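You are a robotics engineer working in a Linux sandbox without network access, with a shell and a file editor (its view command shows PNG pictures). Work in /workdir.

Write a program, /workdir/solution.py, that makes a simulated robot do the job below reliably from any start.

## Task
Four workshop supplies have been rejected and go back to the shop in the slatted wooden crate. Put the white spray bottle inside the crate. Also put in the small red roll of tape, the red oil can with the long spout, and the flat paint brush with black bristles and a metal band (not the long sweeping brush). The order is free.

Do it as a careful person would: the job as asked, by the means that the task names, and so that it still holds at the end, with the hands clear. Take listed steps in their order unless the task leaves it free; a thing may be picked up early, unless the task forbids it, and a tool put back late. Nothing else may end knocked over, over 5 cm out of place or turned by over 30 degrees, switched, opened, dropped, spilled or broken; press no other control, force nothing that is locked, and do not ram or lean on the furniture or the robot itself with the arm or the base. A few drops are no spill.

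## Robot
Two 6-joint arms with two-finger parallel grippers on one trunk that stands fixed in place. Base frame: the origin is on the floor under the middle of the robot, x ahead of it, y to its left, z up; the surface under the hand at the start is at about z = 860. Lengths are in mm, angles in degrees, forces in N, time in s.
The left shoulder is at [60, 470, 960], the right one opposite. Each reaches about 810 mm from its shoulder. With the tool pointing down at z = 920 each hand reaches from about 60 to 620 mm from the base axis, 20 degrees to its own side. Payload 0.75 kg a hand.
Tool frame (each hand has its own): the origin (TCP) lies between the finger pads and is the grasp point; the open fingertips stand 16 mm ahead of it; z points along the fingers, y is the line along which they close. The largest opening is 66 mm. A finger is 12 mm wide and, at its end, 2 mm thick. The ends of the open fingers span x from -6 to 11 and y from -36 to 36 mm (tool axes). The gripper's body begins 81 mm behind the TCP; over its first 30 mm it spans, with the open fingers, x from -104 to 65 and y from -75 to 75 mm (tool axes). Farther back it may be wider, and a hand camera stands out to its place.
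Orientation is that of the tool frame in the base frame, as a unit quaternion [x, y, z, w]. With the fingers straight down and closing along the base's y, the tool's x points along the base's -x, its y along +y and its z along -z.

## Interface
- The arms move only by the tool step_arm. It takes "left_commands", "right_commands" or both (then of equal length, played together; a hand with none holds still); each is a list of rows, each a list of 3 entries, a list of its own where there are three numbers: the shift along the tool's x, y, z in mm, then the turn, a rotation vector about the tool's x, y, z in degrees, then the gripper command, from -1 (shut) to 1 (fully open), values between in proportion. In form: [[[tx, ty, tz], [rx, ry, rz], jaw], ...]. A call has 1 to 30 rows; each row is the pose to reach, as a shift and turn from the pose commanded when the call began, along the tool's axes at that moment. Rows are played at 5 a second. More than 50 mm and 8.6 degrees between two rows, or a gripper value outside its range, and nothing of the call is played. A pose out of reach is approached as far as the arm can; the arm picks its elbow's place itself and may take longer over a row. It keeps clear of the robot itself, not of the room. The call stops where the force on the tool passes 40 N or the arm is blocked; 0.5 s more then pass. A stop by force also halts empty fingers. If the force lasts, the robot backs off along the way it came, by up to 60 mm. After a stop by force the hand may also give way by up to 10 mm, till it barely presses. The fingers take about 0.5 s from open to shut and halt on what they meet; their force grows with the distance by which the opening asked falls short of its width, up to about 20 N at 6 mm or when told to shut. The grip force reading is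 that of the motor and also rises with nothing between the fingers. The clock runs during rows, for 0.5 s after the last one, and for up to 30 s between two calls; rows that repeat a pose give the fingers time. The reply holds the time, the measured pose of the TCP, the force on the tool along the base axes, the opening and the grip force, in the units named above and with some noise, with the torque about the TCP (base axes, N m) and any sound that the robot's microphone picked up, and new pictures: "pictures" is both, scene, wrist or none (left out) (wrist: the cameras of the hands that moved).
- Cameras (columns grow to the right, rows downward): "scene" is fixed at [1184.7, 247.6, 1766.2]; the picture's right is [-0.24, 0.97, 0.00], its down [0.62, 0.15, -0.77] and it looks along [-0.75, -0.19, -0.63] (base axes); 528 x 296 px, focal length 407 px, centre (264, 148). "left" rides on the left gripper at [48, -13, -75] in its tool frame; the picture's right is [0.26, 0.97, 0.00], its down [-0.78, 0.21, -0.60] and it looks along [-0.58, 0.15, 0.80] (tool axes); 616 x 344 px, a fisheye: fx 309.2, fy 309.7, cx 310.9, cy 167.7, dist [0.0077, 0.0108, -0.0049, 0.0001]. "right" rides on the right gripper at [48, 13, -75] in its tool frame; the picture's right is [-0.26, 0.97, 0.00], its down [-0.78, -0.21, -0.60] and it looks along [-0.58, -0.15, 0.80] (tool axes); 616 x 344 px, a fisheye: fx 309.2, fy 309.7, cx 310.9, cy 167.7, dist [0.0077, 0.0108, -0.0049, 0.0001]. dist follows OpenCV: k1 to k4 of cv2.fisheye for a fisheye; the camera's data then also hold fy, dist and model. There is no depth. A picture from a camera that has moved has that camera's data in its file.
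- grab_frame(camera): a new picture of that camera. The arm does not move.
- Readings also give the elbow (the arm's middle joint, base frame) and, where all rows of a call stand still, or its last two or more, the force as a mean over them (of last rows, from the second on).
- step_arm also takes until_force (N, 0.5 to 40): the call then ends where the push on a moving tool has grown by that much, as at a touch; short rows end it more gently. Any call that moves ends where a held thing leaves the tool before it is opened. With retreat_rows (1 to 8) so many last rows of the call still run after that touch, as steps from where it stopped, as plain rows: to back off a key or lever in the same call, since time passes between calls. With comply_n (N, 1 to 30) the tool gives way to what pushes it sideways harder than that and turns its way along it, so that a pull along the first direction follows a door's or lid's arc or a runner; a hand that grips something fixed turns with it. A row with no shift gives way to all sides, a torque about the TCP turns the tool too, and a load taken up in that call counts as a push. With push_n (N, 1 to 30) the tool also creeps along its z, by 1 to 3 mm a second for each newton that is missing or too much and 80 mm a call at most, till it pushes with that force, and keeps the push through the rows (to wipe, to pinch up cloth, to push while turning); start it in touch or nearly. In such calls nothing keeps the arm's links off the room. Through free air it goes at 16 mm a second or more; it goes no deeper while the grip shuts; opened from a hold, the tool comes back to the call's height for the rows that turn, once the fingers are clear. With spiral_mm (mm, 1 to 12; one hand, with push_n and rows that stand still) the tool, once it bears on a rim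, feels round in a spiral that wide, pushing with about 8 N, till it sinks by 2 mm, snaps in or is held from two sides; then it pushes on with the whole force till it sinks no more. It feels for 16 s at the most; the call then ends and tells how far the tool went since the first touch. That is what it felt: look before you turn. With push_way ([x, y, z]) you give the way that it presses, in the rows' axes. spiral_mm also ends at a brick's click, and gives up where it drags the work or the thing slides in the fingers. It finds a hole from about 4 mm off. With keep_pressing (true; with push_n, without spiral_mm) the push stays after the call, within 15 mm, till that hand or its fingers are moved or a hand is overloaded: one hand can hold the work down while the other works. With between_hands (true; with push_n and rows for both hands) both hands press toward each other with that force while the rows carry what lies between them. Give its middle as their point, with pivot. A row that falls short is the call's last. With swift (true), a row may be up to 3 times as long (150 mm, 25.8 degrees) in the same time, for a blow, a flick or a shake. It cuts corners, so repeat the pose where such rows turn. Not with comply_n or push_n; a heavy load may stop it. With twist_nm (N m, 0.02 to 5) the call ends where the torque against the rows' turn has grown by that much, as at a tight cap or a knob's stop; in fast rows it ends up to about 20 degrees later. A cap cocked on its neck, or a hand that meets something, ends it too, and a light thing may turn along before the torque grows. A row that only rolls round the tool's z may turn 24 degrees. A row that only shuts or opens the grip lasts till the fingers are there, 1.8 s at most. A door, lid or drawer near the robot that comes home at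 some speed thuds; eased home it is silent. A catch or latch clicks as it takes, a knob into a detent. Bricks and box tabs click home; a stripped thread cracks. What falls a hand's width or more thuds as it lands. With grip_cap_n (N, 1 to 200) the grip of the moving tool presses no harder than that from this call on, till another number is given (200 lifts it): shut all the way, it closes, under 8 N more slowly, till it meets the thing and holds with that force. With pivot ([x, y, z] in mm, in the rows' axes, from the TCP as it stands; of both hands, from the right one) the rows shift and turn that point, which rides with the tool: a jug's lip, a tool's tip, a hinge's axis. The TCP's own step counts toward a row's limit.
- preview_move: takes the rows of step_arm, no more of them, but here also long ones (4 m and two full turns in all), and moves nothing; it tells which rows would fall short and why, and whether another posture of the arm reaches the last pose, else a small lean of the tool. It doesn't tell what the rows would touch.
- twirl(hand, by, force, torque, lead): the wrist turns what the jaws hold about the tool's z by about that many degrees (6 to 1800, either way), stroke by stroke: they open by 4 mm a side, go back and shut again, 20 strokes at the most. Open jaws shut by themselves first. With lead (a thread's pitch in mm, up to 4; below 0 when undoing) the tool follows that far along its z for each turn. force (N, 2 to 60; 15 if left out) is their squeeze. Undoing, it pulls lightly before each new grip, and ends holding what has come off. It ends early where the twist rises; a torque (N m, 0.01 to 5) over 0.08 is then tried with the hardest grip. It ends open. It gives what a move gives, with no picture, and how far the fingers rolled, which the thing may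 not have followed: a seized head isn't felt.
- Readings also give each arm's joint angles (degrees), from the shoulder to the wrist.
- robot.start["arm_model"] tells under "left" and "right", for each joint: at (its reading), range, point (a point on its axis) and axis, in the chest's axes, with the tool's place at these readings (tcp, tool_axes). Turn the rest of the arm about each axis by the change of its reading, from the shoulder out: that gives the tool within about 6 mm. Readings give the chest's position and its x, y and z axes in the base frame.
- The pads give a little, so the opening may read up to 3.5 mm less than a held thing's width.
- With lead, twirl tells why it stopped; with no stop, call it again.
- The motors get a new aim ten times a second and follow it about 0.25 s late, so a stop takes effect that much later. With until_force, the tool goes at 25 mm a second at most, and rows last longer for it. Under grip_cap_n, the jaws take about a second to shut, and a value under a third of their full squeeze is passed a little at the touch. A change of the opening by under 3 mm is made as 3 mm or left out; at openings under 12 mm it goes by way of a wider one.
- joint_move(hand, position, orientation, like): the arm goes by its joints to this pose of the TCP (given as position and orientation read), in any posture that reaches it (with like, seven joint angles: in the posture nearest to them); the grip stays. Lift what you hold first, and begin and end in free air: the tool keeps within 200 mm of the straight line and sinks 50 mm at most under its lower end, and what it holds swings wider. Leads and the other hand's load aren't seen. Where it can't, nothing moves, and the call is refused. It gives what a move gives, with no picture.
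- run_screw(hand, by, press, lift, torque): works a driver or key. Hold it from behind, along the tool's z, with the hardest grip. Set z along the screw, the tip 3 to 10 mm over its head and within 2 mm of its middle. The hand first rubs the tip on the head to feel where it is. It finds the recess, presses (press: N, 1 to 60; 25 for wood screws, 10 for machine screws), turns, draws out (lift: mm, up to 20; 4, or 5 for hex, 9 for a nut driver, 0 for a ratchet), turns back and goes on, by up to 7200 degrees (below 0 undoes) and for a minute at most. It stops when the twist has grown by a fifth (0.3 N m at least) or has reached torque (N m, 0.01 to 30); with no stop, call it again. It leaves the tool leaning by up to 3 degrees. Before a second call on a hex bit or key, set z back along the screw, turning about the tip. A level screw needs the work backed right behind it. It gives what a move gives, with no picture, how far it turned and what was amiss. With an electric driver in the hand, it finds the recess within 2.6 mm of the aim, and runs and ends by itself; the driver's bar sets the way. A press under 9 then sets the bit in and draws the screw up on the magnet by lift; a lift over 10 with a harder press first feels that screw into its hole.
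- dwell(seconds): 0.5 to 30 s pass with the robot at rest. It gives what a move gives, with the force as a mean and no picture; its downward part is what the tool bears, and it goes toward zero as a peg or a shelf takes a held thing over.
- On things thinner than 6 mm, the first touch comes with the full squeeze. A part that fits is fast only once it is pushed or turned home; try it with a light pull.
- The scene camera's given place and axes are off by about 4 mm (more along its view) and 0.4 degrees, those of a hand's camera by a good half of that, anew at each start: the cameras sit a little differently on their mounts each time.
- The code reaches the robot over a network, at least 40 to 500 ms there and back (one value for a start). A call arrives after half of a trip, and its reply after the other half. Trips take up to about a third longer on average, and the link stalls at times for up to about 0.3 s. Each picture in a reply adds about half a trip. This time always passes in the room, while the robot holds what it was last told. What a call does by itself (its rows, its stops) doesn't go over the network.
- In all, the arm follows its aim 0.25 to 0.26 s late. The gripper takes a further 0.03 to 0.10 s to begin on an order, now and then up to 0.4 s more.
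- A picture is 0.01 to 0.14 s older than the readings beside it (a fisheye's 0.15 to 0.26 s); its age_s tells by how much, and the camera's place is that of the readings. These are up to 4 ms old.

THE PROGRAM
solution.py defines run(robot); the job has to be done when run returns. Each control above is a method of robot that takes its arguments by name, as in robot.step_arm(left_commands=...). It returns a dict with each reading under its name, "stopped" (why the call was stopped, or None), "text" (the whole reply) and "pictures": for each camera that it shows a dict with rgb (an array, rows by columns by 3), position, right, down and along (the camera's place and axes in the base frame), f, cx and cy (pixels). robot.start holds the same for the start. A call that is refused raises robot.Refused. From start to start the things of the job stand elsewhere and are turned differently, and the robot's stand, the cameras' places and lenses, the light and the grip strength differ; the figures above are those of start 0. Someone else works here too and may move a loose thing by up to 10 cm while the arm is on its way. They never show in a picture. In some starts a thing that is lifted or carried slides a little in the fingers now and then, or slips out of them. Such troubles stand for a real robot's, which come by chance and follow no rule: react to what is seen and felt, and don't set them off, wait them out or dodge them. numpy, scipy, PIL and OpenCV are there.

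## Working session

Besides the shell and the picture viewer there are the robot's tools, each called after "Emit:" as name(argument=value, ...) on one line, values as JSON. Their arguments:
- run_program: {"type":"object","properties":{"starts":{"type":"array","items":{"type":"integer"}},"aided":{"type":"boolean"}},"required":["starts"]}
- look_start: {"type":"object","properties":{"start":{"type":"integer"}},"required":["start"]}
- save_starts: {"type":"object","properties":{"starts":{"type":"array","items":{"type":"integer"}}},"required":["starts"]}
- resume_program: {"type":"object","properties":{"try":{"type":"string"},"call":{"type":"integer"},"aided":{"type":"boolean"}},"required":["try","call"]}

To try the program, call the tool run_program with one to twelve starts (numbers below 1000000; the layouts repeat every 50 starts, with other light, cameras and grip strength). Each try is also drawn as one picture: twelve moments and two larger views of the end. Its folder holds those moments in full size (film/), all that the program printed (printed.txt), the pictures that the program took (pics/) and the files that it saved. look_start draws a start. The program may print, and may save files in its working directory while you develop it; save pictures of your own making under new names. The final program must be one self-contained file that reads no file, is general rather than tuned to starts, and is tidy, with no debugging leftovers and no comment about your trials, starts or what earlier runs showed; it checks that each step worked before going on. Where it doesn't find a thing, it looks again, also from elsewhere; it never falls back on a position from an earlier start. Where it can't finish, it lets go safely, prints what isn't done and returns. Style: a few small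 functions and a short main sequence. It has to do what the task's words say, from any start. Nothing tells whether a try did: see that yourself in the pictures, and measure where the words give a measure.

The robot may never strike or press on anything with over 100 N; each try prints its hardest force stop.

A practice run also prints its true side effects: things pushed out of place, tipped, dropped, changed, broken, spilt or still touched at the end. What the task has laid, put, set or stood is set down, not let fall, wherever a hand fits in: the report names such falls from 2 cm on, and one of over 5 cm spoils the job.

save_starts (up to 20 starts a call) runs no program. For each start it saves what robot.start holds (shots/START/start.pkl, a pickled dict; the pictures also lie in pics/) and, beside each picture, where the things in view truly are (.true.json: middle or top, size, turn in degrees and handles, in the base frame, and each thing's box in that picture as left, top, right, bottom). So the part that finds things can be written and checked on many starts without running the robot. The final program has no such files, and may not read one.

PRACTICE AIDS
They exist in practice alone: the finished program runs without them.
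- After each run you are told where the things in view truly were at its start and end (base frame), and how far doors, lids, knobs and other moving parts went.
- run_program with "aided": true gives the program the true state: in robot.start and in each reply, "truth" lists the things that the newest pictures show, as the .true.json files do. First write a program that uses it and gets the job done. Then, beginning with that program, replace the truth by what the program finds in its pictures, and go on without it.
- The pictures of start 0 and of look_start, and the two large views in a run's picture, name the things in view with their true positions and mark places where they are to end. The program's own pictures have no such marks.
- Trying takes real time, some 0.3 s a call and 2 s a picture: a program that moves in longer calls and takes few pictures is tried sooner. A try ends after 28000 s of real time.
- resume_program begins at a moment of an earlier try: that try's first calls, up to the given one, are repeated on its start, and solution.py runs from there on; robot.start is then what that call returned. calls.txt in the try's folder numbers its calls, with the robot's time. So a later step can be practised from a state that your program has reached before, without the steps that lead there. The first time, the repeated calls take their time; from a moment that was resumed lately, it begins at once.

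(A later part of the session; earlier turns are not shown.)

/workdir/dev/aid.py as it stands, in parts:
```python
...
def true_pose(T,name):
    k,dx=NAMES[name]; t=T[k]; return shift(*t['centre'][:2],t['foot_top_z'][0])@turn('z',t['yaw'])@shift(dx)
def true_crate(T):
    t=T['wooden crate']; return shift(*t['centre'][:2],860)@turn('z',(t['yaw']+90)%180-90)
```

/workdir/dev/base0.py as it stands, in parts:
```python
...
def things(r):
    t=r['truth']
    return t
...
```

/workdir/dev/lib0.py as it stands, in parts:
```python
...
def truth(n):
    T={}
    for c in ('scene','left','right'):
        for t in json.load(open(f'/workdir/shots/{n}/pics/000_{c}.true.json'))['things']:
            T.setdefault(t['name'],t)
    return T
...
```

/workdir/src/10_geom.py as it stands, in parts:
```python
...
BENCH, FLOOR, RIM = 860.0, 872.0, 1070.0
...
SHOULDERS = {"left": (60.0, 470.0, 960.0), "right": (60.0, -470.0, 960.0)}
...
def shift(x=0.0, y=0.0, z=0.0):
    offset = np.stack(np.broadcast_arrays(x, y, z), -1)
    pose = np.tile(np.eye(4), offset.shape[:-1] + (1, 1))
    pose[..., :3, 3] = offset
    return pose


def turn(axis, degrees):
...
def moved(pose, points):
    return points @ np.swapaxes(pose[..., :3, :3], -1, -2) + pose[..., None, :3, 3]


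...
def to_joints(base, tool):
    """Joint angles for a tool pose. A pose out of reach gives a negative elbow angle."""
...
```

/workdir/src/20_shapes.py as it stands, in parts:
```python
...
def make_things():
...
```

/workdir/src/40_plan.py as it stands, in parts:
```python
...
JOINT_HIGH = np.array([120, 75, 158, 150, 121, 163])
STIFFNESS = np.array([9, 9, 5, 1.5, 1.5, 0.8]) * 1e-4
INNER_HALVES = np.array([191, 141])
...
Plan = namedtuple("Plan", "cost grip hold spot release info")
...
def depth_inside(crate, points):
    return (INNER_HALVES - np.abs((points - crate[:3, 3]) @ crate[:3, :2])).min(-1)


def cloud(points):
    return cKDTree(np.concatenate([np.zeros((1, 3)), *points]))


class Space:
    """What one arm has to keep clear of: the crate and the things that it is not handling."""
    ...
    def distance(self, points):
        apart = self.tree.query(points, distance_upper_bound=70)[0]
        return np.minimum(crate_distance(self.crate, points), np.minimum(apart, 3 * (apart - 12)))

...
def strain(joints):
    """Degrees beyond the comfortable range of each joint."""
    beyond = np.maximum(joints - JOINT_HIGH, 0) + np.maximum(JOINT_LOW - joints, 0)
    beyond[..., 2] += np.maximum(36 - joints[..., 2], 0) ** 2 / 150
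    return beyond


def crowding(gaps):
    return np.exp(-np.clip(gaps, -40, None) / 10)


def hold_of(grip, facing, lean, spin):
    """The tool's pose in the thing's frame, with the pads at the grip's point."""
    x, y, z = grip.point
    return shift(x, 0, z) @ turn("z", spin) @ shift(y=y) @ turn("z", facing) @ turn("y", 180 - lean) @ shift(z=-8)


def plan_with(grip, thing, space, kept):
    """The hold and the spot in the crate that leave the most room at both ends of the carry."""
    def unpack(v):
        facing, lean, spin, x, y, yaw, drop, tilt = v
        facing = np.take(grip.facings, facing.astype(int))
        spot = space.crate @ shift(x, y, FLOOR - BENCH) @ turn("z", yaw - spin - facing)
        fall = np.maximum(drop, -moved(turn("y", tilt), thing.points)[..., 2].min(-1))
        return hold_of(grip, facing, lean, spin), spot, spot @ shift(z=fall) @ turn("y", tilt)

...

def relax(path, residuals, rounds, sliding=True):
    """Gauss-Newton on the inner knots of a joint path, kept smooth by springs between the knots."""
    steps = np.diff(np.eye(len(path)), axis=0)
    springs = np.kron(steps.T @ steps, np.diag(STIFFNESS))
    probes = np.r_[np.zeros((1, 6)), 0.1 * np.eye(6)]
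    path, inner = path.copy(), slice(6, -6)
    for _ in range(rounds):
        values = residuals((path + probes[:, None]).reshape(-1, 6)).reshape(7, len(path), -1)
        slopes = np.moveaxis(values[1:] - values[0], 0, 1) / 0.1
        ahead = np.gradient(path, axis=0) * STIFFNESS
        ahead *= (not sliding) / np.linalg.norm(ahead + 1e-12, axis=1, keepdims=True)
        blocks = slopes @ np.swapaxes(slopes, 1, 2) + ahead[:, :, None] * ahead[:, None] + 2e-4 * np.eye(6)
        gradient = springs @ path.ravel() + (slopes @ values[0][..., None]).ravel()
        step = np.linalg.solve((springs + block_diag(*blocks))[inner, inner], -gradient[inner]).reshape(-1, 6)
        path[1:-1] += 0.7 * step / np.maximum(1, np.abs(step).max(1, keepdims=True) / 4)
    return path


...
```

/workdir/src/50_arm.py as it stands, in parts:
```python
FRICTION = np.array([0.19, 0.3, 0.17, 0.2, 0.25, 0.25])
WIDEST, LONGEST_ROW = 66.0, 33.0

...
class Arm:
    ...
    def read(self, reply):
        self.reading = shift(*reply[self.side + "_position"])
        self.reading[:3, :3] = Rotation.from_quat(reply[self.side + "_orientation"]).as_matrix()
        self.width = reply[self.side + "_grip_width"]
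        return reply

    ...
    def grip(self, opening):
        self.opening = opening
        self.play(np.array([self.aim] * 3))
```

View /workdir/view/a.png

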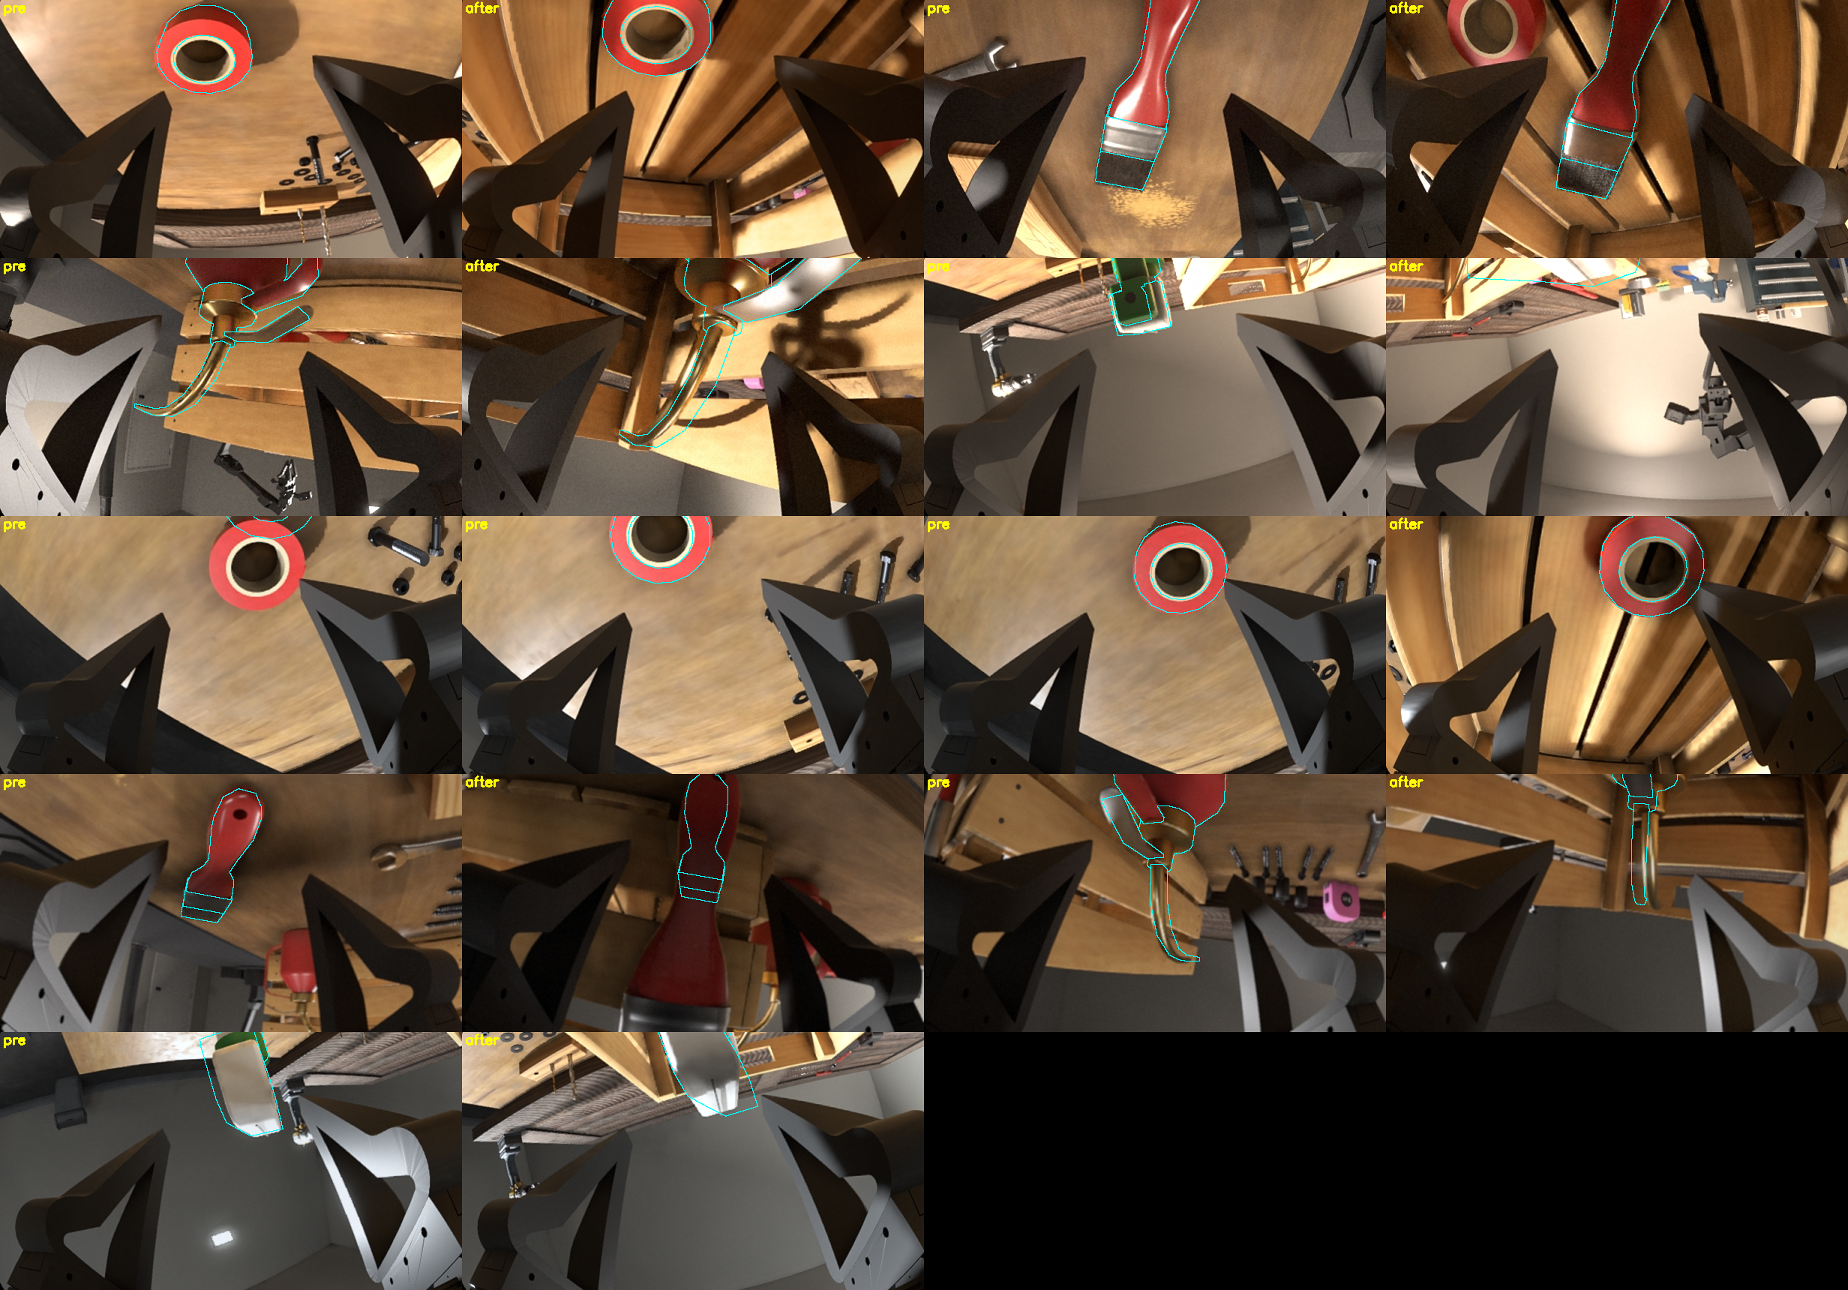

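```bash
cd /workdir; python - <<'E'
p='src/40_plan.py'; s=open(p).read()
a=s.index("def plan_with("); b=s.index("def relax(")
s=s[:a]+'''def plan_with(grip, thing, space, kept, source, then):
    """The hold and the spot that leave the most room at both ends of a carry.

    Without a source only the crate's end counts. Given the next hold, the spot is on the bench, to take hold anew.
    """
    def unpack(v):
        facing, lean, spin, x, y, yaw, drop, tilt = v
        facing = np.take(grip.facings, facing.astype(int))
        if then is None:
            spot = space.crate @ shift(150 * x, 100 * y, FLOOR - BENCH) @ turn("z", 130 * yaw - spin - facing)
        else:
            spot = shift(source[0, 3] + 50 * x - 50, source[1, 3] + 60 * y, BENCH) @ turn("z", 180 * yaw)
        fall = np.maximum(drop, -moved(turn("y", tilt), thing.points)[..., 2].min(-1))
        return hold_of(grip, facing, lean, spin), spot, spot @ shift(z=fall) @ turn("y", tilt)

    def terms(v):
        hold, spot, release = unpack(v)
        hands = [(release @ hold, grip.width + 20), (shift(z=50) @ release @ hold, grip.width + 20)]
        for pose in ([] if source is None else [source @ hold]) + ([] if then is None else [spot @ then]):
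            hands += [(pose, grip.opening), (pose @ shift(z=-STANDOFF), WIDEST)]
        joints = np.array([to_joints(space.base, pose) for pose, _ in hands])
        gaps = [space.gaps(angles, opening).min(1) for angles, (_, opening) in zip(joints, hands)]
        laid = np.concatenate([moved(spot, thing.points), moved(release, thing.points[::3])], 1)
        inside = depth_inside(space.crate, laid).min(1) * (1 if then is None else -1)
        gaps.append(np.minimum(space.distance(laid).min(1), inside))
        gaps.append(2 * np.maximum(kept.query(laid, distance_upper_bound=40)[0].min(1), 12) - 12)
        aloft = sum(strain(to_joints(space.base, shift(z=210) @ pose)).sum(1) for pose, _ in hands[::2])
        return np.array(gaps), strain(joints).sum((0, 2)) + 0.02 * aloft * thing.upright, np.abs(joints[::2, :, 5]).sum(0), (release - spot)[:, 2, 3]

    def cost(v):
        gaps, strained, roll, fall = terms(v)
        return (crowding(gaps).sum(0) + 0.2 * strained + 0.01 * fall + 0.0001 * roll
                + thing.upright * 0.0003 * np.abs(v[2]) + grip.penalty)

    bounds = [(0, len(grip.facings) - 0.01), grip.leans, (-grip.spin, grip.spin), (-1, 1), (-1, 1), (-1, 1),
              (0, 0 if thing.upright else 14), (-thing.tilt, thing.tilt)]
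    best = differential_evolution(cost, bounds, vectorized=True, updating="deferred", popsize=16, maxiter=50,
                                  polish=False, seed=0)
    return Plan(best.fun, grip, *unpack(best.x), (best.x, [a[..., 0] for a in terms(best.x[:, None])]))


def choose(thing, space, kept=(), source=None, then=None):
    return min((plan_with(grip, thing, space, cloud(kept), source, then) for grip in thing.grips), key=lambda plan: plan.cost)


'''+s[b:]
s=s.replace("STIFFNESS =","WIDEST, STANDOFF = 66.0, 50.0\nSTIFFNESS =",1)
open(p,'w').write(s)
p='src/50_arm.py'; s=open(p).read()
s=s.replace("WIDEST, LONGEST_ROW = 66.0, 33.0","LONGEST_ROW = 33.0"); open(p,'w').write(s)
E
cd dev; cat > plan3.py <<'E'
from vis0 import *
B={k:shift(*v) for k,v in SHOULDERS.items()}
def show(t,p):
    x,(g,s,r,f)=p.info
    return '%s%d %4.1f %s s%.0f l%3.0f'%(t.name[-3:],t.grips.index(p.grip),p.cost,np.r_[g[:-2].reshape(-1,2).min(1),g[-2]].round().astype(int),s,x[1])
for n in map(int,sys.argv[1:]):
    T=lib0.truth(n); things=make_things(); crate=true_crate(T); t0=time.time()
    for t in things: t.pose=true_pose(T,t.name); t.base=B['left' if t.pose[1,3]>crate[1,3] else 'right']
    want={}
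    for t in things[2:]: want[t]=moved(choose(t,Space(t.base,crate,[]),want.values()).spot,t.solid)
    out=[]
    for t in things:
        want.pop(t,None); sp=Space(t.base,crate,[o for o in things if o is not t])
        p=choose(t,sp,want.values(),t.pose); out.append(show(t,p))
        if p.cost>1.4:
            i=choose(t,sp,want.values()); s=choose(t,sp,(),t.pose,i.hold); p2=choose(t,sp,want.values(),s.spot)
            out[-1]+='\n        ideal '+show(t,i)+' stage '+show(t,s)+' %s then '%(s.spot-t.pose)[:2,3]+show(t,p2)+'\n     '
            if p2.cost<p.cost: p=p2
        t.pose=p.spot
    print('%2d'%n,crate[:2,3],' | '.join(out),'%.0fs'%(time.time()-t0),flush=True)
E
export OMP_NUM_THREADS=1; (python plan3.py 0 12 13 14 17 19 22 25  > /tmp/p1.txt 2>&1 & python plan3.py 26 29 31 32 33 34 35 37 > /tmp/p2.txt 2>&1; wait); cat /tmp/p1.txt /tmp/p2.txt
```

```text
 0 [520. -40.] ape0  0.5 [21 88 60] s0 l 12 | ush0  1.2 [10 40 23] s0 l 15 | can2  1.5 [ 8 70 11] s2 l 33
        ideal can2  1.5 [ 8 11] s2 l 33 stage can1  0.0 [ 96  70  96 115] s0 l 32 [-10.6  58.2] then can2  1.5 [ 8 96 11] s2 l 33
      | tle0  0.4 [43 70 27] s2 l 60 19s
12 [513.  34.] ape0  0.8 [15 91 57] s0 l 14 | ush0  0.6 [22 78 40] s0 l 20 | can2  2.2 [11 14  9] s4 l  5
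        ideal can1  0.5 [25 24] s1 l 45 stage can0  0.7 [52 12 90 59] s2 l 20 [-1.  59.7] then can1  0.5 [26 91 24] s1 l 45
      | tle0  0.4 [32 86 18] s1 l 60 21s
13 [520.  10.] ape0  0.7 [19 96 60] s0 l 15 | ush0  0.7 [17 85 33] s0 l 26 | can2  4.3 [ 5 19  1] s10 l-18
        ideal can1  0.7 [18 18] s1 l 45 stage can2  1.7 [40 19 52 66] s6 l-20 [-99.3  59.7] then can1  0.7 [18 63 16] s1 l 45
      | tle0  0.3 [33 95 18] s1 l 60 20s
14 [470. -40.] ape0  0.4 [24 60 74] s0 l  7 | ush1  0.7 [15 94 45] s0 l 11 | can1  2.6 [11 25  1] s4 l 31
        ideal can1  0.5 [33 18] s1 l 45 stage can0  0.3 [65 34 94 64] s1 l 20 [-0.9 59.6] then can1  0.5 [32 94 18] s1 l 45
      | tle0  0.1 [35 74 30] s0 l 59 21s
17 [520. -90.] ape0  0.3 [18 96 65] s0 l 19 | ush1  2.8 [ 2 74 10] s2 l 17
        ideal ush1  2.8 [ 2 10] s2 l 17 stage ush0  0.0 [ 95  84  96 255] s0 l  0 [-58.7  25.5] then ush0  1.9 [ 5 95 25] s1 l 28
      | can1  2.3 [ 1 18 15] s3 l 45
        ideal can2  1.7 [ 2 18] s2 l 37 stage can0  0.2 [77 21 82 79] s0 l 20 [-3.  59.1] then can2  1.7 [ 2 82 18] s2 l 37
      | tle0  0.4 [45 31 21] s1 l 54 30s
19 [470. -40.] ape0  0.4 [24 95 66] s0 l  2 | ush1  0.7 [21 88 35] s0 l 22 | can2  2.0 [10  7 13] s3 l 22
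        ideal can2  1.2 [10 12] s1 l 30 stage can2  0.3 [ 86  38  70 112] s0 l-20 [-99.5  57. ] then can2  1.2 [10 70 13] s1 l 30
      | tle0  0.1 [44 46 23] s0 l 54 22s
22 [520. -40.] ape0  0.5 [19 58 64] s0 l 12 | ush1  0.9 [14 73 30] s0 l 30 | can2  3.5 [ 0 76  2] s6 l-20
        ideal can2  1.2 [ 7 18] s2 l 33 stage can2  0.8 [ 85  76  59 109] s3 l-20 [-99.9  59. ] then can2  1.3 [ 7 59 18] s2 l 33
      | tle0  0.2 [37 78 22] s0 l 57 20s
25 [520. -90.] ape0  0.4 [22 46 89] s0 l 12 | ush0  4.9 [-7 19  9] s1 l  6
        ideal ush0  4.2 [-7 19] s0 l 24 stage ush0  0.0 [ 91  95  73 194] s0 l 16 [-5.  29.5] then ush0  4.3 [-7 73 19] s0 l 24
      | can2 17.3 [-1 44 -8] s66 l-20
        ideal can2  2.6 [2 0] s2 l 39 stage can2  6.8 [85 44 39 96] s33 l-20 [-95.6  57.7] then can2  2.4 [ 2 42  1] s2 l 36
      | tle0  0.1 [46 72 40] s0 l 60 34s
26 [470. -90.] ape0  0.2 [22 88 82] s0 l 23 | ush0  1.0 [13 85 32] s0 l 25 | can2  9.1 [  1  21 -18] s9 l  6
        ideal can2  1.2 [ 7 22] s2 l 33 stage can2  0.4 [86 30 51 99] s1 l-20 [-99.9  59.9] then can2  1.2 [ 7 51 21] s2 l 33
      | tle0  0.1 [48 92 29] s0 l 51 22s
29 [470. -40.] ape0  0.4 [24 44 80] s0 l  8 | ush0  0.8 [14 83 31] s0 l 26 | can2  1.7 [14 23 14] s5 l  8
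        ideal can1  1.1 [13 18] s2 l 45 stage can2  0.3 [54 23 66 82] s0 l-20 [-99.8  59.3] then can1  1.1 [13 67 18] s3 l 45
      | tle0  0.1 [43 79 23] s0 l 54 21s
31 [461.  -8.] ape0  0.5 [19 95 63] s0 l  4 | ush1  0.5 [19 83 38] s0 l  6 | can2  1.4 [18 44 14] s2 l-20 | tle0  0.2 [37 51 41] s1 l 60 12s
32 [470. -90.] ape0  0.1 [21 88 81] s0 l 24 | ush0  1.0 [13 85 32] s0 l 24 | can2  2.1 [ 9  4 18] s3 l 31
        ideal can2  1.2 [ 7 22] s2 l 33 stage can0  0.2 [94 20 96 76] s0 l 20 [-2.8 58.6] then can2  1.2 [ 7 96 22] s2 l 33
      | tle0  0.1 [48 92 29] s0 l 51 23s
33 [455. -71.] ape0  0.2 [20 95 94] s0 l 25 | ush0  0.7 [18 52 35] s0 l 22 | can1  2.0 [ 7 12 18] s4 l 40
        ideal can2  0.9 [10 24] s2 l 30 stage can0  0.4 [62 19 96 59] s1 l 20 [-20.3  59.9] then can2  0.9 [10 96 24] s2 l 30
      | tle0  0.1 [50 34 30] s0 l 50 24s
34 [549. -36.] ape0  0.6 [21 95 62] s0 l 14 | ush1  1.2 [13 94 18] s0 l 26 | can1  3.1 [ 5 -2 15] s3 l 45
        ideal can2  1.5 [ 4 18] s2 l 36 stage can2  1.2 [81  8 94 61] s1 l 12 [-92.9  59.6] then can2  1.5 [ 4 94 18] s2 l 36
      | tle0  0.4 [31 80 14] s0 l 60 22s
35 [477. -11.] ape0  0.5 [21 96 61] s0 l 10 | ush0  0.8 [17 96 22] s0 l 11 | can1  2.9 [ 1 47  9] s8 l 26
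        ideal can1  0.8 [28  9] s1 l 45 stage can0  0.3 [ 93  56  94 138] s1 l 12 [-28.   56.7] then can2  0.8 [14 96 22] s1 l 26
      | tle0  0.1 [32 66 26] s0 l 60 21s
37 [518.   2.] ape0  0.7 [18 96 63] s0 l 15 | ush0  0.8 [15 74 33] s0 l 25 | can1  1.7 [14  7 16] s2 l 45
        ideal can2  1.0 [11 20] s2 l 30 stage can0  0.3 [83 15 75 95] s0 l 20 [-3.  57.4] then can2  1.0 [11 75 20] s1 l 30
      | tle0  0.3 [33 67 20] s1 l 60 21s
```

```bash
cd /workdir/dev; cat > plan5.py <<'E'
from vis0 import *
import scipy.optimize as so
B={k:shift(*v) for k,v in SHOULDERS.items()}
T=lib0.truth(25); things=make_things(); crate=true_crate(T)
for t in things: t.pose=true_pose(T,t.name)
sp=Space(B['left'],crate,[])
variants=[dict(),dict(popsize=30),dict(strategy='randtobest1bin',maxiter=80),dict(strategy='rand1bin',maxiter=120,popsize=10,recombination=.9,mutation=(.3,.8)),dict(strategy='currenttobest1bin',maxiter=80,recombination=.9),dict(recombination=.95,maxiter=60)]
for V in variants[int(sys.argv[1])::2]:
    out=[]; t0=time.time()
    for t,g,src in ((things[1],0,0),(things[1],1,0),(things[1],0,1),(things[2],1,0),(things[2],2,0)):
        c=[]
        for seed in range(4):
            differential_evolution=lambda f,b,**k: so.differential_evolution(f,b,**{**k,**V,'seed':seed})
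            c.append(plan_with(t.grips[g],t,sp,cloud([]),t.pose if src else None,None).cost)
        out.append(np.round(c,2).tolist())
    print(V,'%.1fs'%((time.time()-t0)/20),'\n   ',*out,flush=True)
E
export OMP_NUM_THREADS=1; (python plan5.py 0 > /tmp/p1.txt 2>&1 & python plan5.py 1 > /tmp/p2.txt 2>&1; wait); cat /tmp/p1.txt /tmp/p2.txt
```

```text
{} 0.6s 
    [1.23, 1.23, 1.23, 1.23] [1.2, 1.2, 1.2, 1.2] [2.03, 2.03, 2.03, 2.03] [0.43, 0.43, 0.43, 0.43] [0.67, 0.67, 0.67, 0.67]
{'strategy': 'randtobest1bin', 'maxiter': 80} 0.7s 
    [1.23, 1.23, 1.23, 1.23] [1.2, 1.2, 1.2, 1.2] [2.03, 2.03, 2.03, 2.03] [0.43, 0.43, 0.43, 0.43] [0.67, 0.67, 0.67, 0.67]
{'strategy': 'currenttobest1bin', 'maxiter': 80, 'recombination': 0.9} 0.7s 
    [1.23, 1.23, 1.23, 1.23] [1.2, 1.2, 1.2, 1.2] [2.03, 2.03, 2.03, 2.03] [0.43, 0.43, 0.43, 0.43] [0.67, 0.67, 0.67, 0.67]
{'popsize': 30} 0.6s 
    [1.23, 1.23, 1.23, 1.23] [1.2, 1.2, 1.2, 1.2] [2.03, 2.03, 2.03, 2.03] [0.43, 0.43, 0.43, 0.43] [0.67, 0.67, 0.67, 0.67]
{'strategy': 'rand1bin', 'maxiter': 120, 'popsize': 10, 'recombination': 0.9, 'mutation': (0.3, 0.8)} 0.7s 
    [1.23, 1.23, 1.23, 1.23] [1.2, 1.2, 1.2, 1.2] [2.03, 2.03, 2.03, 2.03] [0.43, 0.43, 0.43, 0.43] [0.67, 0.67, 0.67, 0.67]
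{'recombination': 0.95, 'maxiter': 60} 0.7s 
    [1.23, 1.23, 1.23, 1.23] [1.2, 1.2, 1.2, 1.2] [2.03, 2.03, 2.03, 2.03] [0.43, 0.43, 0.43, 0.43] [0.67, 0.67, 0.67, 0.67]
```

```bash
cd /workdir/dev; sed -i 's/^            differential_evolution=lambda/            vis0.differential_evolution=lambda/; s/^import scipy.optimize as so/import scipy.optimize as so, vis0/' plan5.py; export OMP_NUM_THREADS=1; (python plan5.py 0 > /tmp/p1.txt 2>&1 & python plan5.py 1 > /tmp/p2.txt 2>&1; wait); cat /tmp/p1.txt /tmp/p2.txt
```

```text
{} 0.6s 
    [1.23, 1.25, 1.22, 1.22] [1.2, 1.21, 1.24, 1.23] [2.03, 2.01, 2.01, 2.01] [0.43, 0.43, 0.43, 0.43] [0.67, 0.67, 0.67, 0.67]
{'strategy': 'randtobest1bin', 'maxiter': 80} 0.8s 
    [1.2, 1.2, 1.2, 1.2] [1.19, 1.19, 1.19, 1.19] [1.94, 1.94, 1.93, 1.96] [0.43, 0.43, 0.43, 0.43] [0.67, 0.67, 0.67, 0.67]
{'strategy': 'currenttobest1bin', 'maxiter': 80, 'recombination': 0.9} 0.6s 
    [1.2, 1.2, 1.2, 1.2] [1.19, 1.19, 1.19, 1.19] [1.94, 1.93, 1.94, 1.93] [0.43, 0.43, 0.43, 0.43] [0.67, 0.68, 0.67, 0.67]
{'popsize': 30} 1.0s 
    [1.22, 1.2, 1.21, 1.21] [1.22, 1.2, 1.21, 1.21] [1.99, 2.0, 2.0, 1.99] [0.43, 0.43, 0.43, 0.43] [0.67, 0.67, 0.67, 0.67]
{'strategy': 'rand1bin', 'maxiter': 120, 'popsize': 10, 'recombination': 0.9, 'mutation': (0.3, 0.8)} 0.5s 
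    [1.21, 1.22, 1.21, 1.2] [1.2, 1.21, 1.21, 1.2] [1.97, 1.95, 1.95, 1.96] [0.43, 0.44, 0.43, 0.43] [0.68, 0.68, 0.68, 0.68]
{'recombination': 0.95, 'maxiter': 60} 0.5s 
    [1.19, 1.2, 1.19, 1.19] [1.19, 1.19, 1.19, 1.19] [1.93, 1.93, 1.94, 1.94] [0.43, 0.43, 0.43, 0.43] [0.67, 0.67, 0.68, 0.67]
```

```bash
cd /workdir; sed -i 's/popsize=16, maxiter=50,/popsize=16, maxiter=60,/; s/polish=False, seed=0)/recombination=0.95, polish=False, seed=0)/' src/40_plan.py; sed -i 's/gaps.append(2 \* np.maximum(kept.query(laid, distance_upper_bound=40)\[0\].min(1), 12) - 12)/gaps.append(2 * np.maximum(kept.query(laid, distance_upper_bound=40)[0].min(1), 12) - KEEP)/; s/^WIDEST, STANDOFF = .*/&\nKEEP = 12/' src/40_plan.py; cd dev; cat > plan6.py <<'E'
from vis0 import *
import vis0
B={k:shift(*v) for k,v in SHOULDERS.items()}
def show(t,p):
    x,(g,s,r,f)=p.info
    return '%s%d %4.1f %s'%(t.name[-3:],t.grips.index(p.grip),p.cost-np.exp(-g[-1]/10),np.r_[g[:2].min(),g[-2]].round().astype(int))
for order,keep in eval(sys.argv[1]):
  vis0.KEEP=keep; print(order,keep)
  for n in (25,17,34,0,22,26):
    T=lib0.truth(n); things=make_things(); crate=true_crate(T); t0=time.time()
    for t in things: t.pose=true_pose(T,t.name); t.base=B['left' if t.pose[1,3]>crate[1,3] else 'right']
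    want={}
    for t in [things[i] for i in order]: want[t]=moved(choose(t,Space(t.base,crate,[]),want.values()).spot,t.solid)
    out=[]
    for t in things:
        want.pop(t,None); sp=Space(t.base,crate,[o for o in things if o is not t])
        p=choose(t,sp,want.values(),t.pose); st=' '
        if p.cost>1.4:
            i=choose(t,sp,want.values())
            if i.cost<p.cost-.5: p=i; st='*'
        t.pose=p.spot; out.append(st+show(t,p))
    print('%2d'%n,crate[:2,3],' | '.join(out),'%.0fs'%(time.time()-t0),flush=True)
E
export OMP_NUM_THREADS=1; (python plan6.py "[((2,1,3),12),((2,1,3),24)]" > /tmp/p1.txt 2>&1 & python plan6.py "[((1,2,3),12),((1,2,3),24)]" > /tmp/p2.txt 2>&1; wait); cat /tmp/p1.txt /tmp/p2.txt
```

```text
(2, 1, 3) 12
25 [520. -90.]  ape0  0.1 [23 86] |  ush1  4.7 [-7 20] | *can1  2.2 [16 -5] |  tle0  0.2 [46 41] 18s
17 [520. -90.]  ape0  0.1 [24 76] |  ush1  4.3 [-7 21] |  can1  2.8 [ 5 -5] |  tle0  0.4 [57 39] 17s
34 [549. -36.]  ape0  0.3 [20 55] |  ush1  0.9 [13 23] | *can2  1.6 [ 3 18] |  tle0  0.3 [31 19] 13s
 0 [520. -40.]  ape0  0.2 [20 60] |  ush0  0.9 [12 18] |  can1  1.8 [ 6 18] |  tle0  0.4 [31 17] 14s
22 [520. -40.]  ape0  0.2 [20 60] |  ush0  0.8 [ 9 27] | *can1  2.2 [ 2 14] |  tle0  0.2 [39 22] 14s
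26 [470. -90.]  ape0  0.1 [22 93] |  ush0  0.6 [13 36] | *can2  1.2 [ 7 21] |  tle0  0.1 [45 25] 15s
(2, 1, 3) 24
25 [520. -90.]  ape0  0.3 [20 32] | *ush1  1.2 [10 21] | *can2  3.8 [-4 -4] |  tle0  0.3 [46 34] 16s
17 [520. -90.]  ape0  0.4 [ 15 100] |  ush0  1.2 [ 6 30] | *can2  1.8 [ 2 17] |  tle0  0.3 [44 29] 14s
34 [549. -36.]  ape0  0.3 [19 60] |  ush0  1.6 [ 5 20] | *can1  0.6 [30 19] |  tle0  0.3 [31 20] 15s
 0 [520. -40.]  ape0  0.2 [21 59] |  ush0  0.9 [10 22] |  can2  1.3 [ 6 17] |  tle0  0.3 [31 20] 11s
22 [520. -40.]  ape0  0.2 [22 61] |  ush1  0.8 [13 23] | *can1  1.8 [ 4 17] |  tle0  0.1 [37 24] 14s
26 [470. -90.]  ape0  0.1 [ 21 101] |  ush0  0.6 [13 36] | *can2  1.2 [ 7 20] |  tle0  0.1 [48 31] 15s
(1, 2, 3) 12
25 [520. -90.]  ape0  0.1 [23 86] |  ush1  4.7 [-7 20] | *can1  2.3 [16 -5] |  tle0  0.2 [45 43] 18s
17 [520. -90.]  ape0  0.1 [24 76] |  ush1  4.3 [-7 20] |  can1  3.1 [ 9 -5] |  tle0  0.3 [34 35] 16s
34 [549. -36.]  ape0  0.3 [20 55] |  ush0  1.0 [10 22] | *can2  1.6 [ 4 14] |  tle0  0.2 [31 21] 13s
 0 [520. -40.]  ape0  0.2 [20 60] |  ush0  0.9 [13 19] |  can2  1.4 [ 6 16] |  tle0  0.3 [32 18] 10s
22 [520. -40.]  ape0  0.2 [20 60] |  ush0  0.8 [ 9 27] | *can1  2.2 [ 2 14] |  tle0  0.2 [39 22] 14s
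26 [470. -90.]  ape0  0.1 [ 22 108] |  ush0  0.6 [13 35] | *can2  1.2 [ 7 22] |  tle0  0.1 [49 31] 14s
(1, 2, 3) 24
25 [520. -90.]  ape0  0.1 [22 85] |  ush1  4.7 [-7 20] | *can1  2.3 [12 -5] |  tle0  0.1 [44 35] 16s
17 [520. -90.]  ape0  0.1 [24 78] |  ush1  4.3 [-7 20] |  can1  2.4 [8 5] |  tle0  0.3 [44 31] 15s
34 [549. -36.]  ape0  0.3 [19 60] |  ush1  1.5 [ 5 31] | *can1  0.8 [29 13] |  tle0  0.3 [32 19] 15s
 0 [520. -40.]  ape0  0.2 [21 59] |  ush0  0.9 [10 21] |  can2  1.3 [ 6 18] |  tle0  0.3 [32 20] 11s
22 [520. -40.]  ape0  0.2 [22 61] |  ush1  0.8 [14 24] | *can2  1.8 [ 3 12] |  tle0  0.1 [36 24] 14s
26 [470. -90.]  ape0  0.2 [19 99] |  ush0  0.6 [14 34] | *can2  1.2 [ 7 19] |  tle0  0.1 [44 25] 14s
```

```bash
cd /workdir && ls -la . src dev | head -100 && cat src/10_geom.py src/20_shapes.py
```

```text
.:
total 72
drwxr-xr-x  9 agent agent  4096 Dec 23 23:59 .
drwxr-xr-x 22 root  root   4096 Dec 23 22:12 ..
drwxr-xr-x  2 agent agent  4096 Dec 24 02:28 dev
drwxr-xr-x  2 agent agent  4096 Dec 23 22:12 pics
drwxr-xr-x 25 agent agent  4096 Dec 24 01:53 runs
drwxr-xr-x 42 agent agent  4096 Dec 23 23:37 shots
-rw-r--r--  1 agent agent 34262 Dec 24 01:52 solution.py
drwxr-xr-x  2 agent agent  4096 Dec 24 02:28 src
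drwxr-xr-x  3 agent agent  4096 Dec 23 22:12 start0
drwxr-xr-x  2 agent agent  4096 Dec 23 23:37 view

dev:
total 172
drwxr-xr-x 2 agent agent 4096 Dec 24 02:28 .
drwxr-xr-x 9 agent agent 4096 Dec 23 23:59 ..
-rw-r--r-- 1 agent agent 1478 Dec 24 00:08 aid.py
-rw-r--r-- 1 agent agent 1243 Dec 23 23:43 an1.py
-rw-r--r-- 1 agent agent 1800 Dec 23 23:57 an2.py
-rw-r--r-- 1 agent agent 4610 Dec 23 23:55 ba.py
-rw-r--r-- 1 agent agent 3525 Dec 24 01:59 ba2.py
-rw-r--r-- 1 agent agent 1865 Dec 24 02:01 ba3.py
-rw-r--r-- 1 agent agent 2760 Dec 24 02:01 ba4.py
-rw-r--r-- 1 agent agent 1956 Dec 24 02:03 ba5.py
-rw-r--r-- 1 agent agent 1686 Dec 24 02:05 ba6.py
-rw-r--r-- 1 agent agent  758 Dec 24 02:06 ba7.py
-rw-r--r-- 1 agent agent 2324 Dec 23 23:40 base0.py
-rw-r--r-- 1 agent agent 1838 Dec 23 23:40 e1.py
-rw-r--r-- 1 agent agent 1041 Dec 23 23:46 e2.py
-rw-r--r-- 1 agent agent 1850 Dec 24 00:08 e3.py
-rw-r--r-- 1 agent agent 3390 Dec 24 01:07 e4.py
-rw-r--r-- 1 agent agent  941 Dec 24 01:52 e5.py
-rw-r--r-- 1 agent agent 1166 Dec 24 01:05 fm.py
-rw-r--r-- 1 agent agent 1355 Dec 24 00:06 fr.py
-rw-r--r-- 1 agent agent 2227 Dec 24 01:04 fr2.py
-rw-r--r-- 1 agent agent 2881 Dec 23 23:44 kin0.py
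-rw-r--r-- 1 agent agent 3568 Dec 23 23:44 lib0.py
-rwxr-xr-x 1 agent agent   73 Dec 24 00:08 mk.sh
-rw-r--r-- 1 agent agent 3041 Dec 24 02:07 new35.py
-rw-r--r-- 1 agent agent  993 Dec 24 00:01 plan1.py
-rw-r--r-- 1 agent agent  966 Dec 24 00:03 plan2.py
-rw-r--r-- 1 agent agent 1164 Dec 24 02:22 plan3.py
-rw-r--r-- 1 agent agent  637 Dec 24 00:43 plan4.py
-rw-r--r-- 1 agent agent 1016 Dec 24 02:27 plan5.py
-rw-r--r-- 1 agent agent 1070 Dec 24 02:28 plan6.py
-rwxr-xr-x 1 agent agent  195 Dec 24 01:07 rep.sh
-rw-r--r-- 1 agent agent  382 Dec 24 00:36 sh.py
-rw-r--r-- 1 agent agent  351 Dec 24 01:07 tour.py
-rw-r--r-- 1 agent agent  659 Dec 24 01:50 tour2.py
-rw-r--r-- 1 agent agent 1992 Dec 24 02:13 tour3.py
-rw-r--r-- 1 agent agent 2028 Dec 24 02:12 vis0.py
-rw-r--r-- 1 agent agent  640 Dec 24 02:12 vis1.py
-rw-r--r-- 1 agent agent  725 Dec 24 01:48 vis2.py
-rw-r--r-- 1 agent agent  202 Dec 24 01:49 vis3.py
-rw-r--r-- 1 agent agent 1209 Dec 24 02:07 vis4.py
-rw-r--r-- 1 agent agent  964 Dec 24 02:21 vis5.py

src:
total 56
drwxr-xr-x 2 agent agent 4096 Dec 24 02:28 .
drwxr-xr-x 9 agent agent 4096 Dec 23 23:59 ..
-rw-r--r-- 1 agent agent 2774 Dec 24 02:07 10_geom.py
-rw-r--r-- 1 agent agent 4370 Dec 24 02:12 20_shapes.py
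-rw-r--r-- 1 agent agent 4729 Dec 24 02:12 30_camera.py
-rw-r--r-- 1 agent agent 6801 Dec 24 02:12 35_find.py
-rw-r--r-- 1 agent agent 9891 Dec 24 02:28 40_plan.py
-rw-r--r-- 1 agent agent 4242 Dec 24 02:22 50_arm.py
from collections import namedtuple
from functools import cached_property

import cv2
import numpy as np
from scipy.linalg import block_diag
from scipy.ndimage import gaussian_filter, map_coordinates
from scipy.optimize import differential_evolution, least_squares, minimize
from scipy.spatial import cKDTree
from scipy.spatial.transform import Rotation

BENCH, FLOOR, RIM = 860.0, 872.0, 1070.0
UPPER_ARM, FOREARM, HAND = 305.9, 300.0, 200.0
SHOULDERS = {"left": (60.0, 470.0, 960.0), "right": (60.0, -470.0, 960.0)}
COLOURS = ["red", "not red", "green", "white", "pale", "grey", "black", "any"]
inv = np.linalg.inv


def shift(x=0.0, y=0.0, z=0.0):
    offset = np.stack(np.broadcast_arrays(x, y, z), -1)
    pose = np.tile(np.eye(4), offset.shape[:-1] + (1, 1))
    pose[..., :3, 3] = offset
    return pose


def turn(axis, degrees):
    i, j = {"x": (1, 2), "y": (2, 0), "z": (0, 1)}[axis]
    angle = np.radians(degrees)
    pose = np.tile(np.eye(4), np.shape(angle) + (1, 1))
    pose[..., i, i] = pose[..., j, j] = np.cos(angle)
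    pose[..., j, i], pose[..., i, j] = np.sin(angle), -np.sin(angle)
    return pose


def moved(pose, points):
    return points @ np.swapaxes(pose[..., :3, :3], -1, -2) + pose[..., None, :3, 3]


def nudge(values):
    """Poses from rows of a shift and a rotation vector in degrees."""
    pose = shift(values[..., 0], values[..., 1], values[..., 2])
    pose[..., :3, :3] = Rotation.from_rotvec(values[..., 3:], degrees=True).as_matrix()
    return pose


def to_forearm(base, waist, shoulder, elbow):
    return base @ turn("z", waist) @ turn("y", shoulder) @ shift(z=UPPER_ARM) @ turn("y", elbow)


def to_tool(base, joints):
    waist, shoulder, elbow, twist, bend, roll = np.moveaxis(joints, -1, 0)
    wrist = to_forearm(base, waist, shoulder, elbow) @ shift(z=FOREARM)
    return wrist @ turn("z", twist) @ turn("y", bend) @ turn("z", roll) @ shift(z=HAND)


def to_joints(base, tool):
    """Joint angles for a tool pose. A pose out of reach gives a negative elbow angle."""
    x, y, z = np.moveaxis((tool[..., :3, 3] - HAND * tool[..., :3, 2] - base[:3, 3]) @ base[:3, :3], -1, 0)
    cosine = (x * x + y * y + z * z - UPPER_ARM ** 2 - FOREARM ** 2) / (2 * UPPER_ARM * FOREARM)
    elbow = np.arccos(np.clip(cosine, -1, 1)) - np.maximum(cosine - 1, 0)
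    shoulder = np.arctan2(np.hypot(x, y), z) - np.arctan2(FOREARM * np.sin(elbow), UPPER_ARM + FOREARM * np.cos(elbow))
    arm = np.degrees([np.arctan2(y, x), shoulder, elbow])
    m = np.swapaxes(to_forearm(base, *arm)[..., :3, :3], -1, -2) @ tool[..., :3, :3]
    wrist = np.degrees([np.arctan2(m[..., 1, 2], m[..., 0, 2]), np.arccos(np.clip(m[..., 2, 2], -1, 1)),
                        np.arctan2(m[..., 2, 1], -m[..., 2, 0])])
    return np.stack([*arm, *wrist], -1)


Grip = namedtuple("Grip", "point width opening facings leans spin penalty", defaults=[0, 0])


def lathe(colour, *levels):
    """Pieces between rings, each ring given as height, half length and half width."""
    angles = np.linspace(0, 2 * np.pi, 16, endpoint=False)
    rings = [np.c_[a * np.cos(angles), b * np.sin(angles), np.full(16, z)] for z, a, b in levels]
    return [(colour, low, high) for low, high in zip(rings, rings[1:])]


def strip(colour, *sections):
    """Pieces between upright rectangles, each given as x and z of two ends and a half width."""
    frames = [np.array([(x0, -w, z0), (x0, w, z0), (x1, w, z1), (x1, -w, z1)], float) for x0, z0, x1, z1, w in sections]
    return [(colour, first, second) for first, second in zip(frames, frames[1:])]


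class Thing:
    """A thing to fetch: its shape about its foot, how it may be gripped, and where it is now."""

    def __init__(self, name, pieces, mark, grips, tilt=0, upright=False):
        self.name, self.mark, self.grips, self.tilt, self.upright = name, COLOURS.index(mark), grips, tilt, upright
        self.colours = np.array([COLOURS.index(colour) for colour, _, _ in pieces])
        self.pieces = np.array([np.resize(np.r_[first, second], (32, 3)) for _, first, second in pieces])
        low, high = np.concatenate([first for _, first, _ in pieces]), np.concatenate([second for _, _, second in pieces])
        self.solid = thinned(np.concatenate([*np.linspace(low, high, 7), self.pieces.mean(1)]), 5)
        self.points = thinned(np.r_[low, high], 14)
        self.middle = np.append(self.pieces[self.colours == self.mark].mean((0, 1)), 1)
        self.pose, self.packed = None, False


def thinned(points, spacing):
    return points[np.unique(np.round(points / spacing), axis=0, return_index=True)[1]]


def make_things():
    tape = lathe("red", (0, 31, 31), (19, 31, 31), (19, 20, 20)) + lathe("not red", (19, 20, 20), (19, 0, 0))
    brush = (strip("red", (-110, 4, -110, 13, 5), (-100, 3, -100, 14, 12), (-80, 3, -80, 14, 14), (-55, 3, -55, 14, 11),
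                   (-28, 3, -28, 14, 9), (-14, 3, -14, 14, 12), (4, 2, 4, 15, 21), (20, 2, 20, 15, 23))
             + strip("grey", (20, 0, 20, 17, 24), (39, 0, 39, 17, 24), (58, 0, 58, 17, 24))
             + strip("black", (58, 1, 58, 16, 24), (84, 2, 84, 15, 25), (110, 4, 110, 13, 25)))
    can = (lathe("red", (0, 39, 39), (33, 39, 39), (66, 39, 39), (92, 18, 18))
           + lathe("not red", (92, 19.5, 19.5), (108, 19.5, 19.5), (109, 8, 8), (128, 8, 8))
           + strip("any", (-4, 128, 4, 128, 4), (-12, 147, -5, 151, 4), (-28, 165, -24, 171, 4), (-52, 177, -50, 183, 3),
                   (-75, 181, -75, 186, 3), (-98, 181, -98, 185, 2), (-121, 181, -121, 184, 2))
           + strip("red", (19, 102, 19, 105, 7), (52, 97, 54, 100, 7), (61, 88, 64, 89, 7), (61, 60, 64, 60, 7),
                   (61, 33, 64, 31, 7), (39, 24, 39, 21, 7))
           + strip("grey", (8, 123, 8, 125, 6), (34, 126, 34, 128, 6), (59, 115, 60, 117, 6)))
    bottle = (lathe("pale", (0, 52, 29), (35, 52, 29), (70, 52, 29), (105, 52, 29))
              + lathe("white", (105, 52, 29), (128, 41, 25), (150, 28, 20), (174, 15, 15), (202, 15, 15))
              + lathe("green", (202, 16.5, 16.5), (224, 16.5, 16.5), (225, 11, 11), (235, 11, 11))
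              + strip("white", (-45, 247, -44, 270, 13), (-12, 236, -10, 268, 13), (20, 234, 27, 265, 13),
                      (36, 223, 37, 254, 13), (43, 223, 44, 228, 13))
              + strip("green", (-59, 251, -59, 266, 7), (-45, 251, -45, 266, 7))
              + strip("green", (-40, 245, -32, 243, 6), (-49, 218, -43, 218, 6), (-47, 198, -41, 198, 6)))
    return [Thing("roll of tape", tape, "red", [Grip((0, 24, 12), 14, 40, (0, 180), (0, 25), 180)]),
            Thing("paint brush", brush, "red", [Grip((-34, 0, 12), 22, 48, (0, 180), (0, 30)),
                                                Grip((-82, 0, 12), 29, 54, (0, 180), (0, 30), 0, 0.05)], tilt=8),
            Thing("oil can", can, "red", [Grip((0, 0, 103), 39, 66, (180,), (12, 20), 30),
                                          Grip((0, 0, 103), 39, 66, (180,), (20, 45), 13),
                                          Grip((-5, 0, 140), 8, 40, (180,), (-20, 45), 0, 0.15)], upright=True),
            Thing("spray bottle", bottle, "green", [Grip((0, 0, 246), 26, 66, (0, 180), (45, 60))], upright=True)]
```

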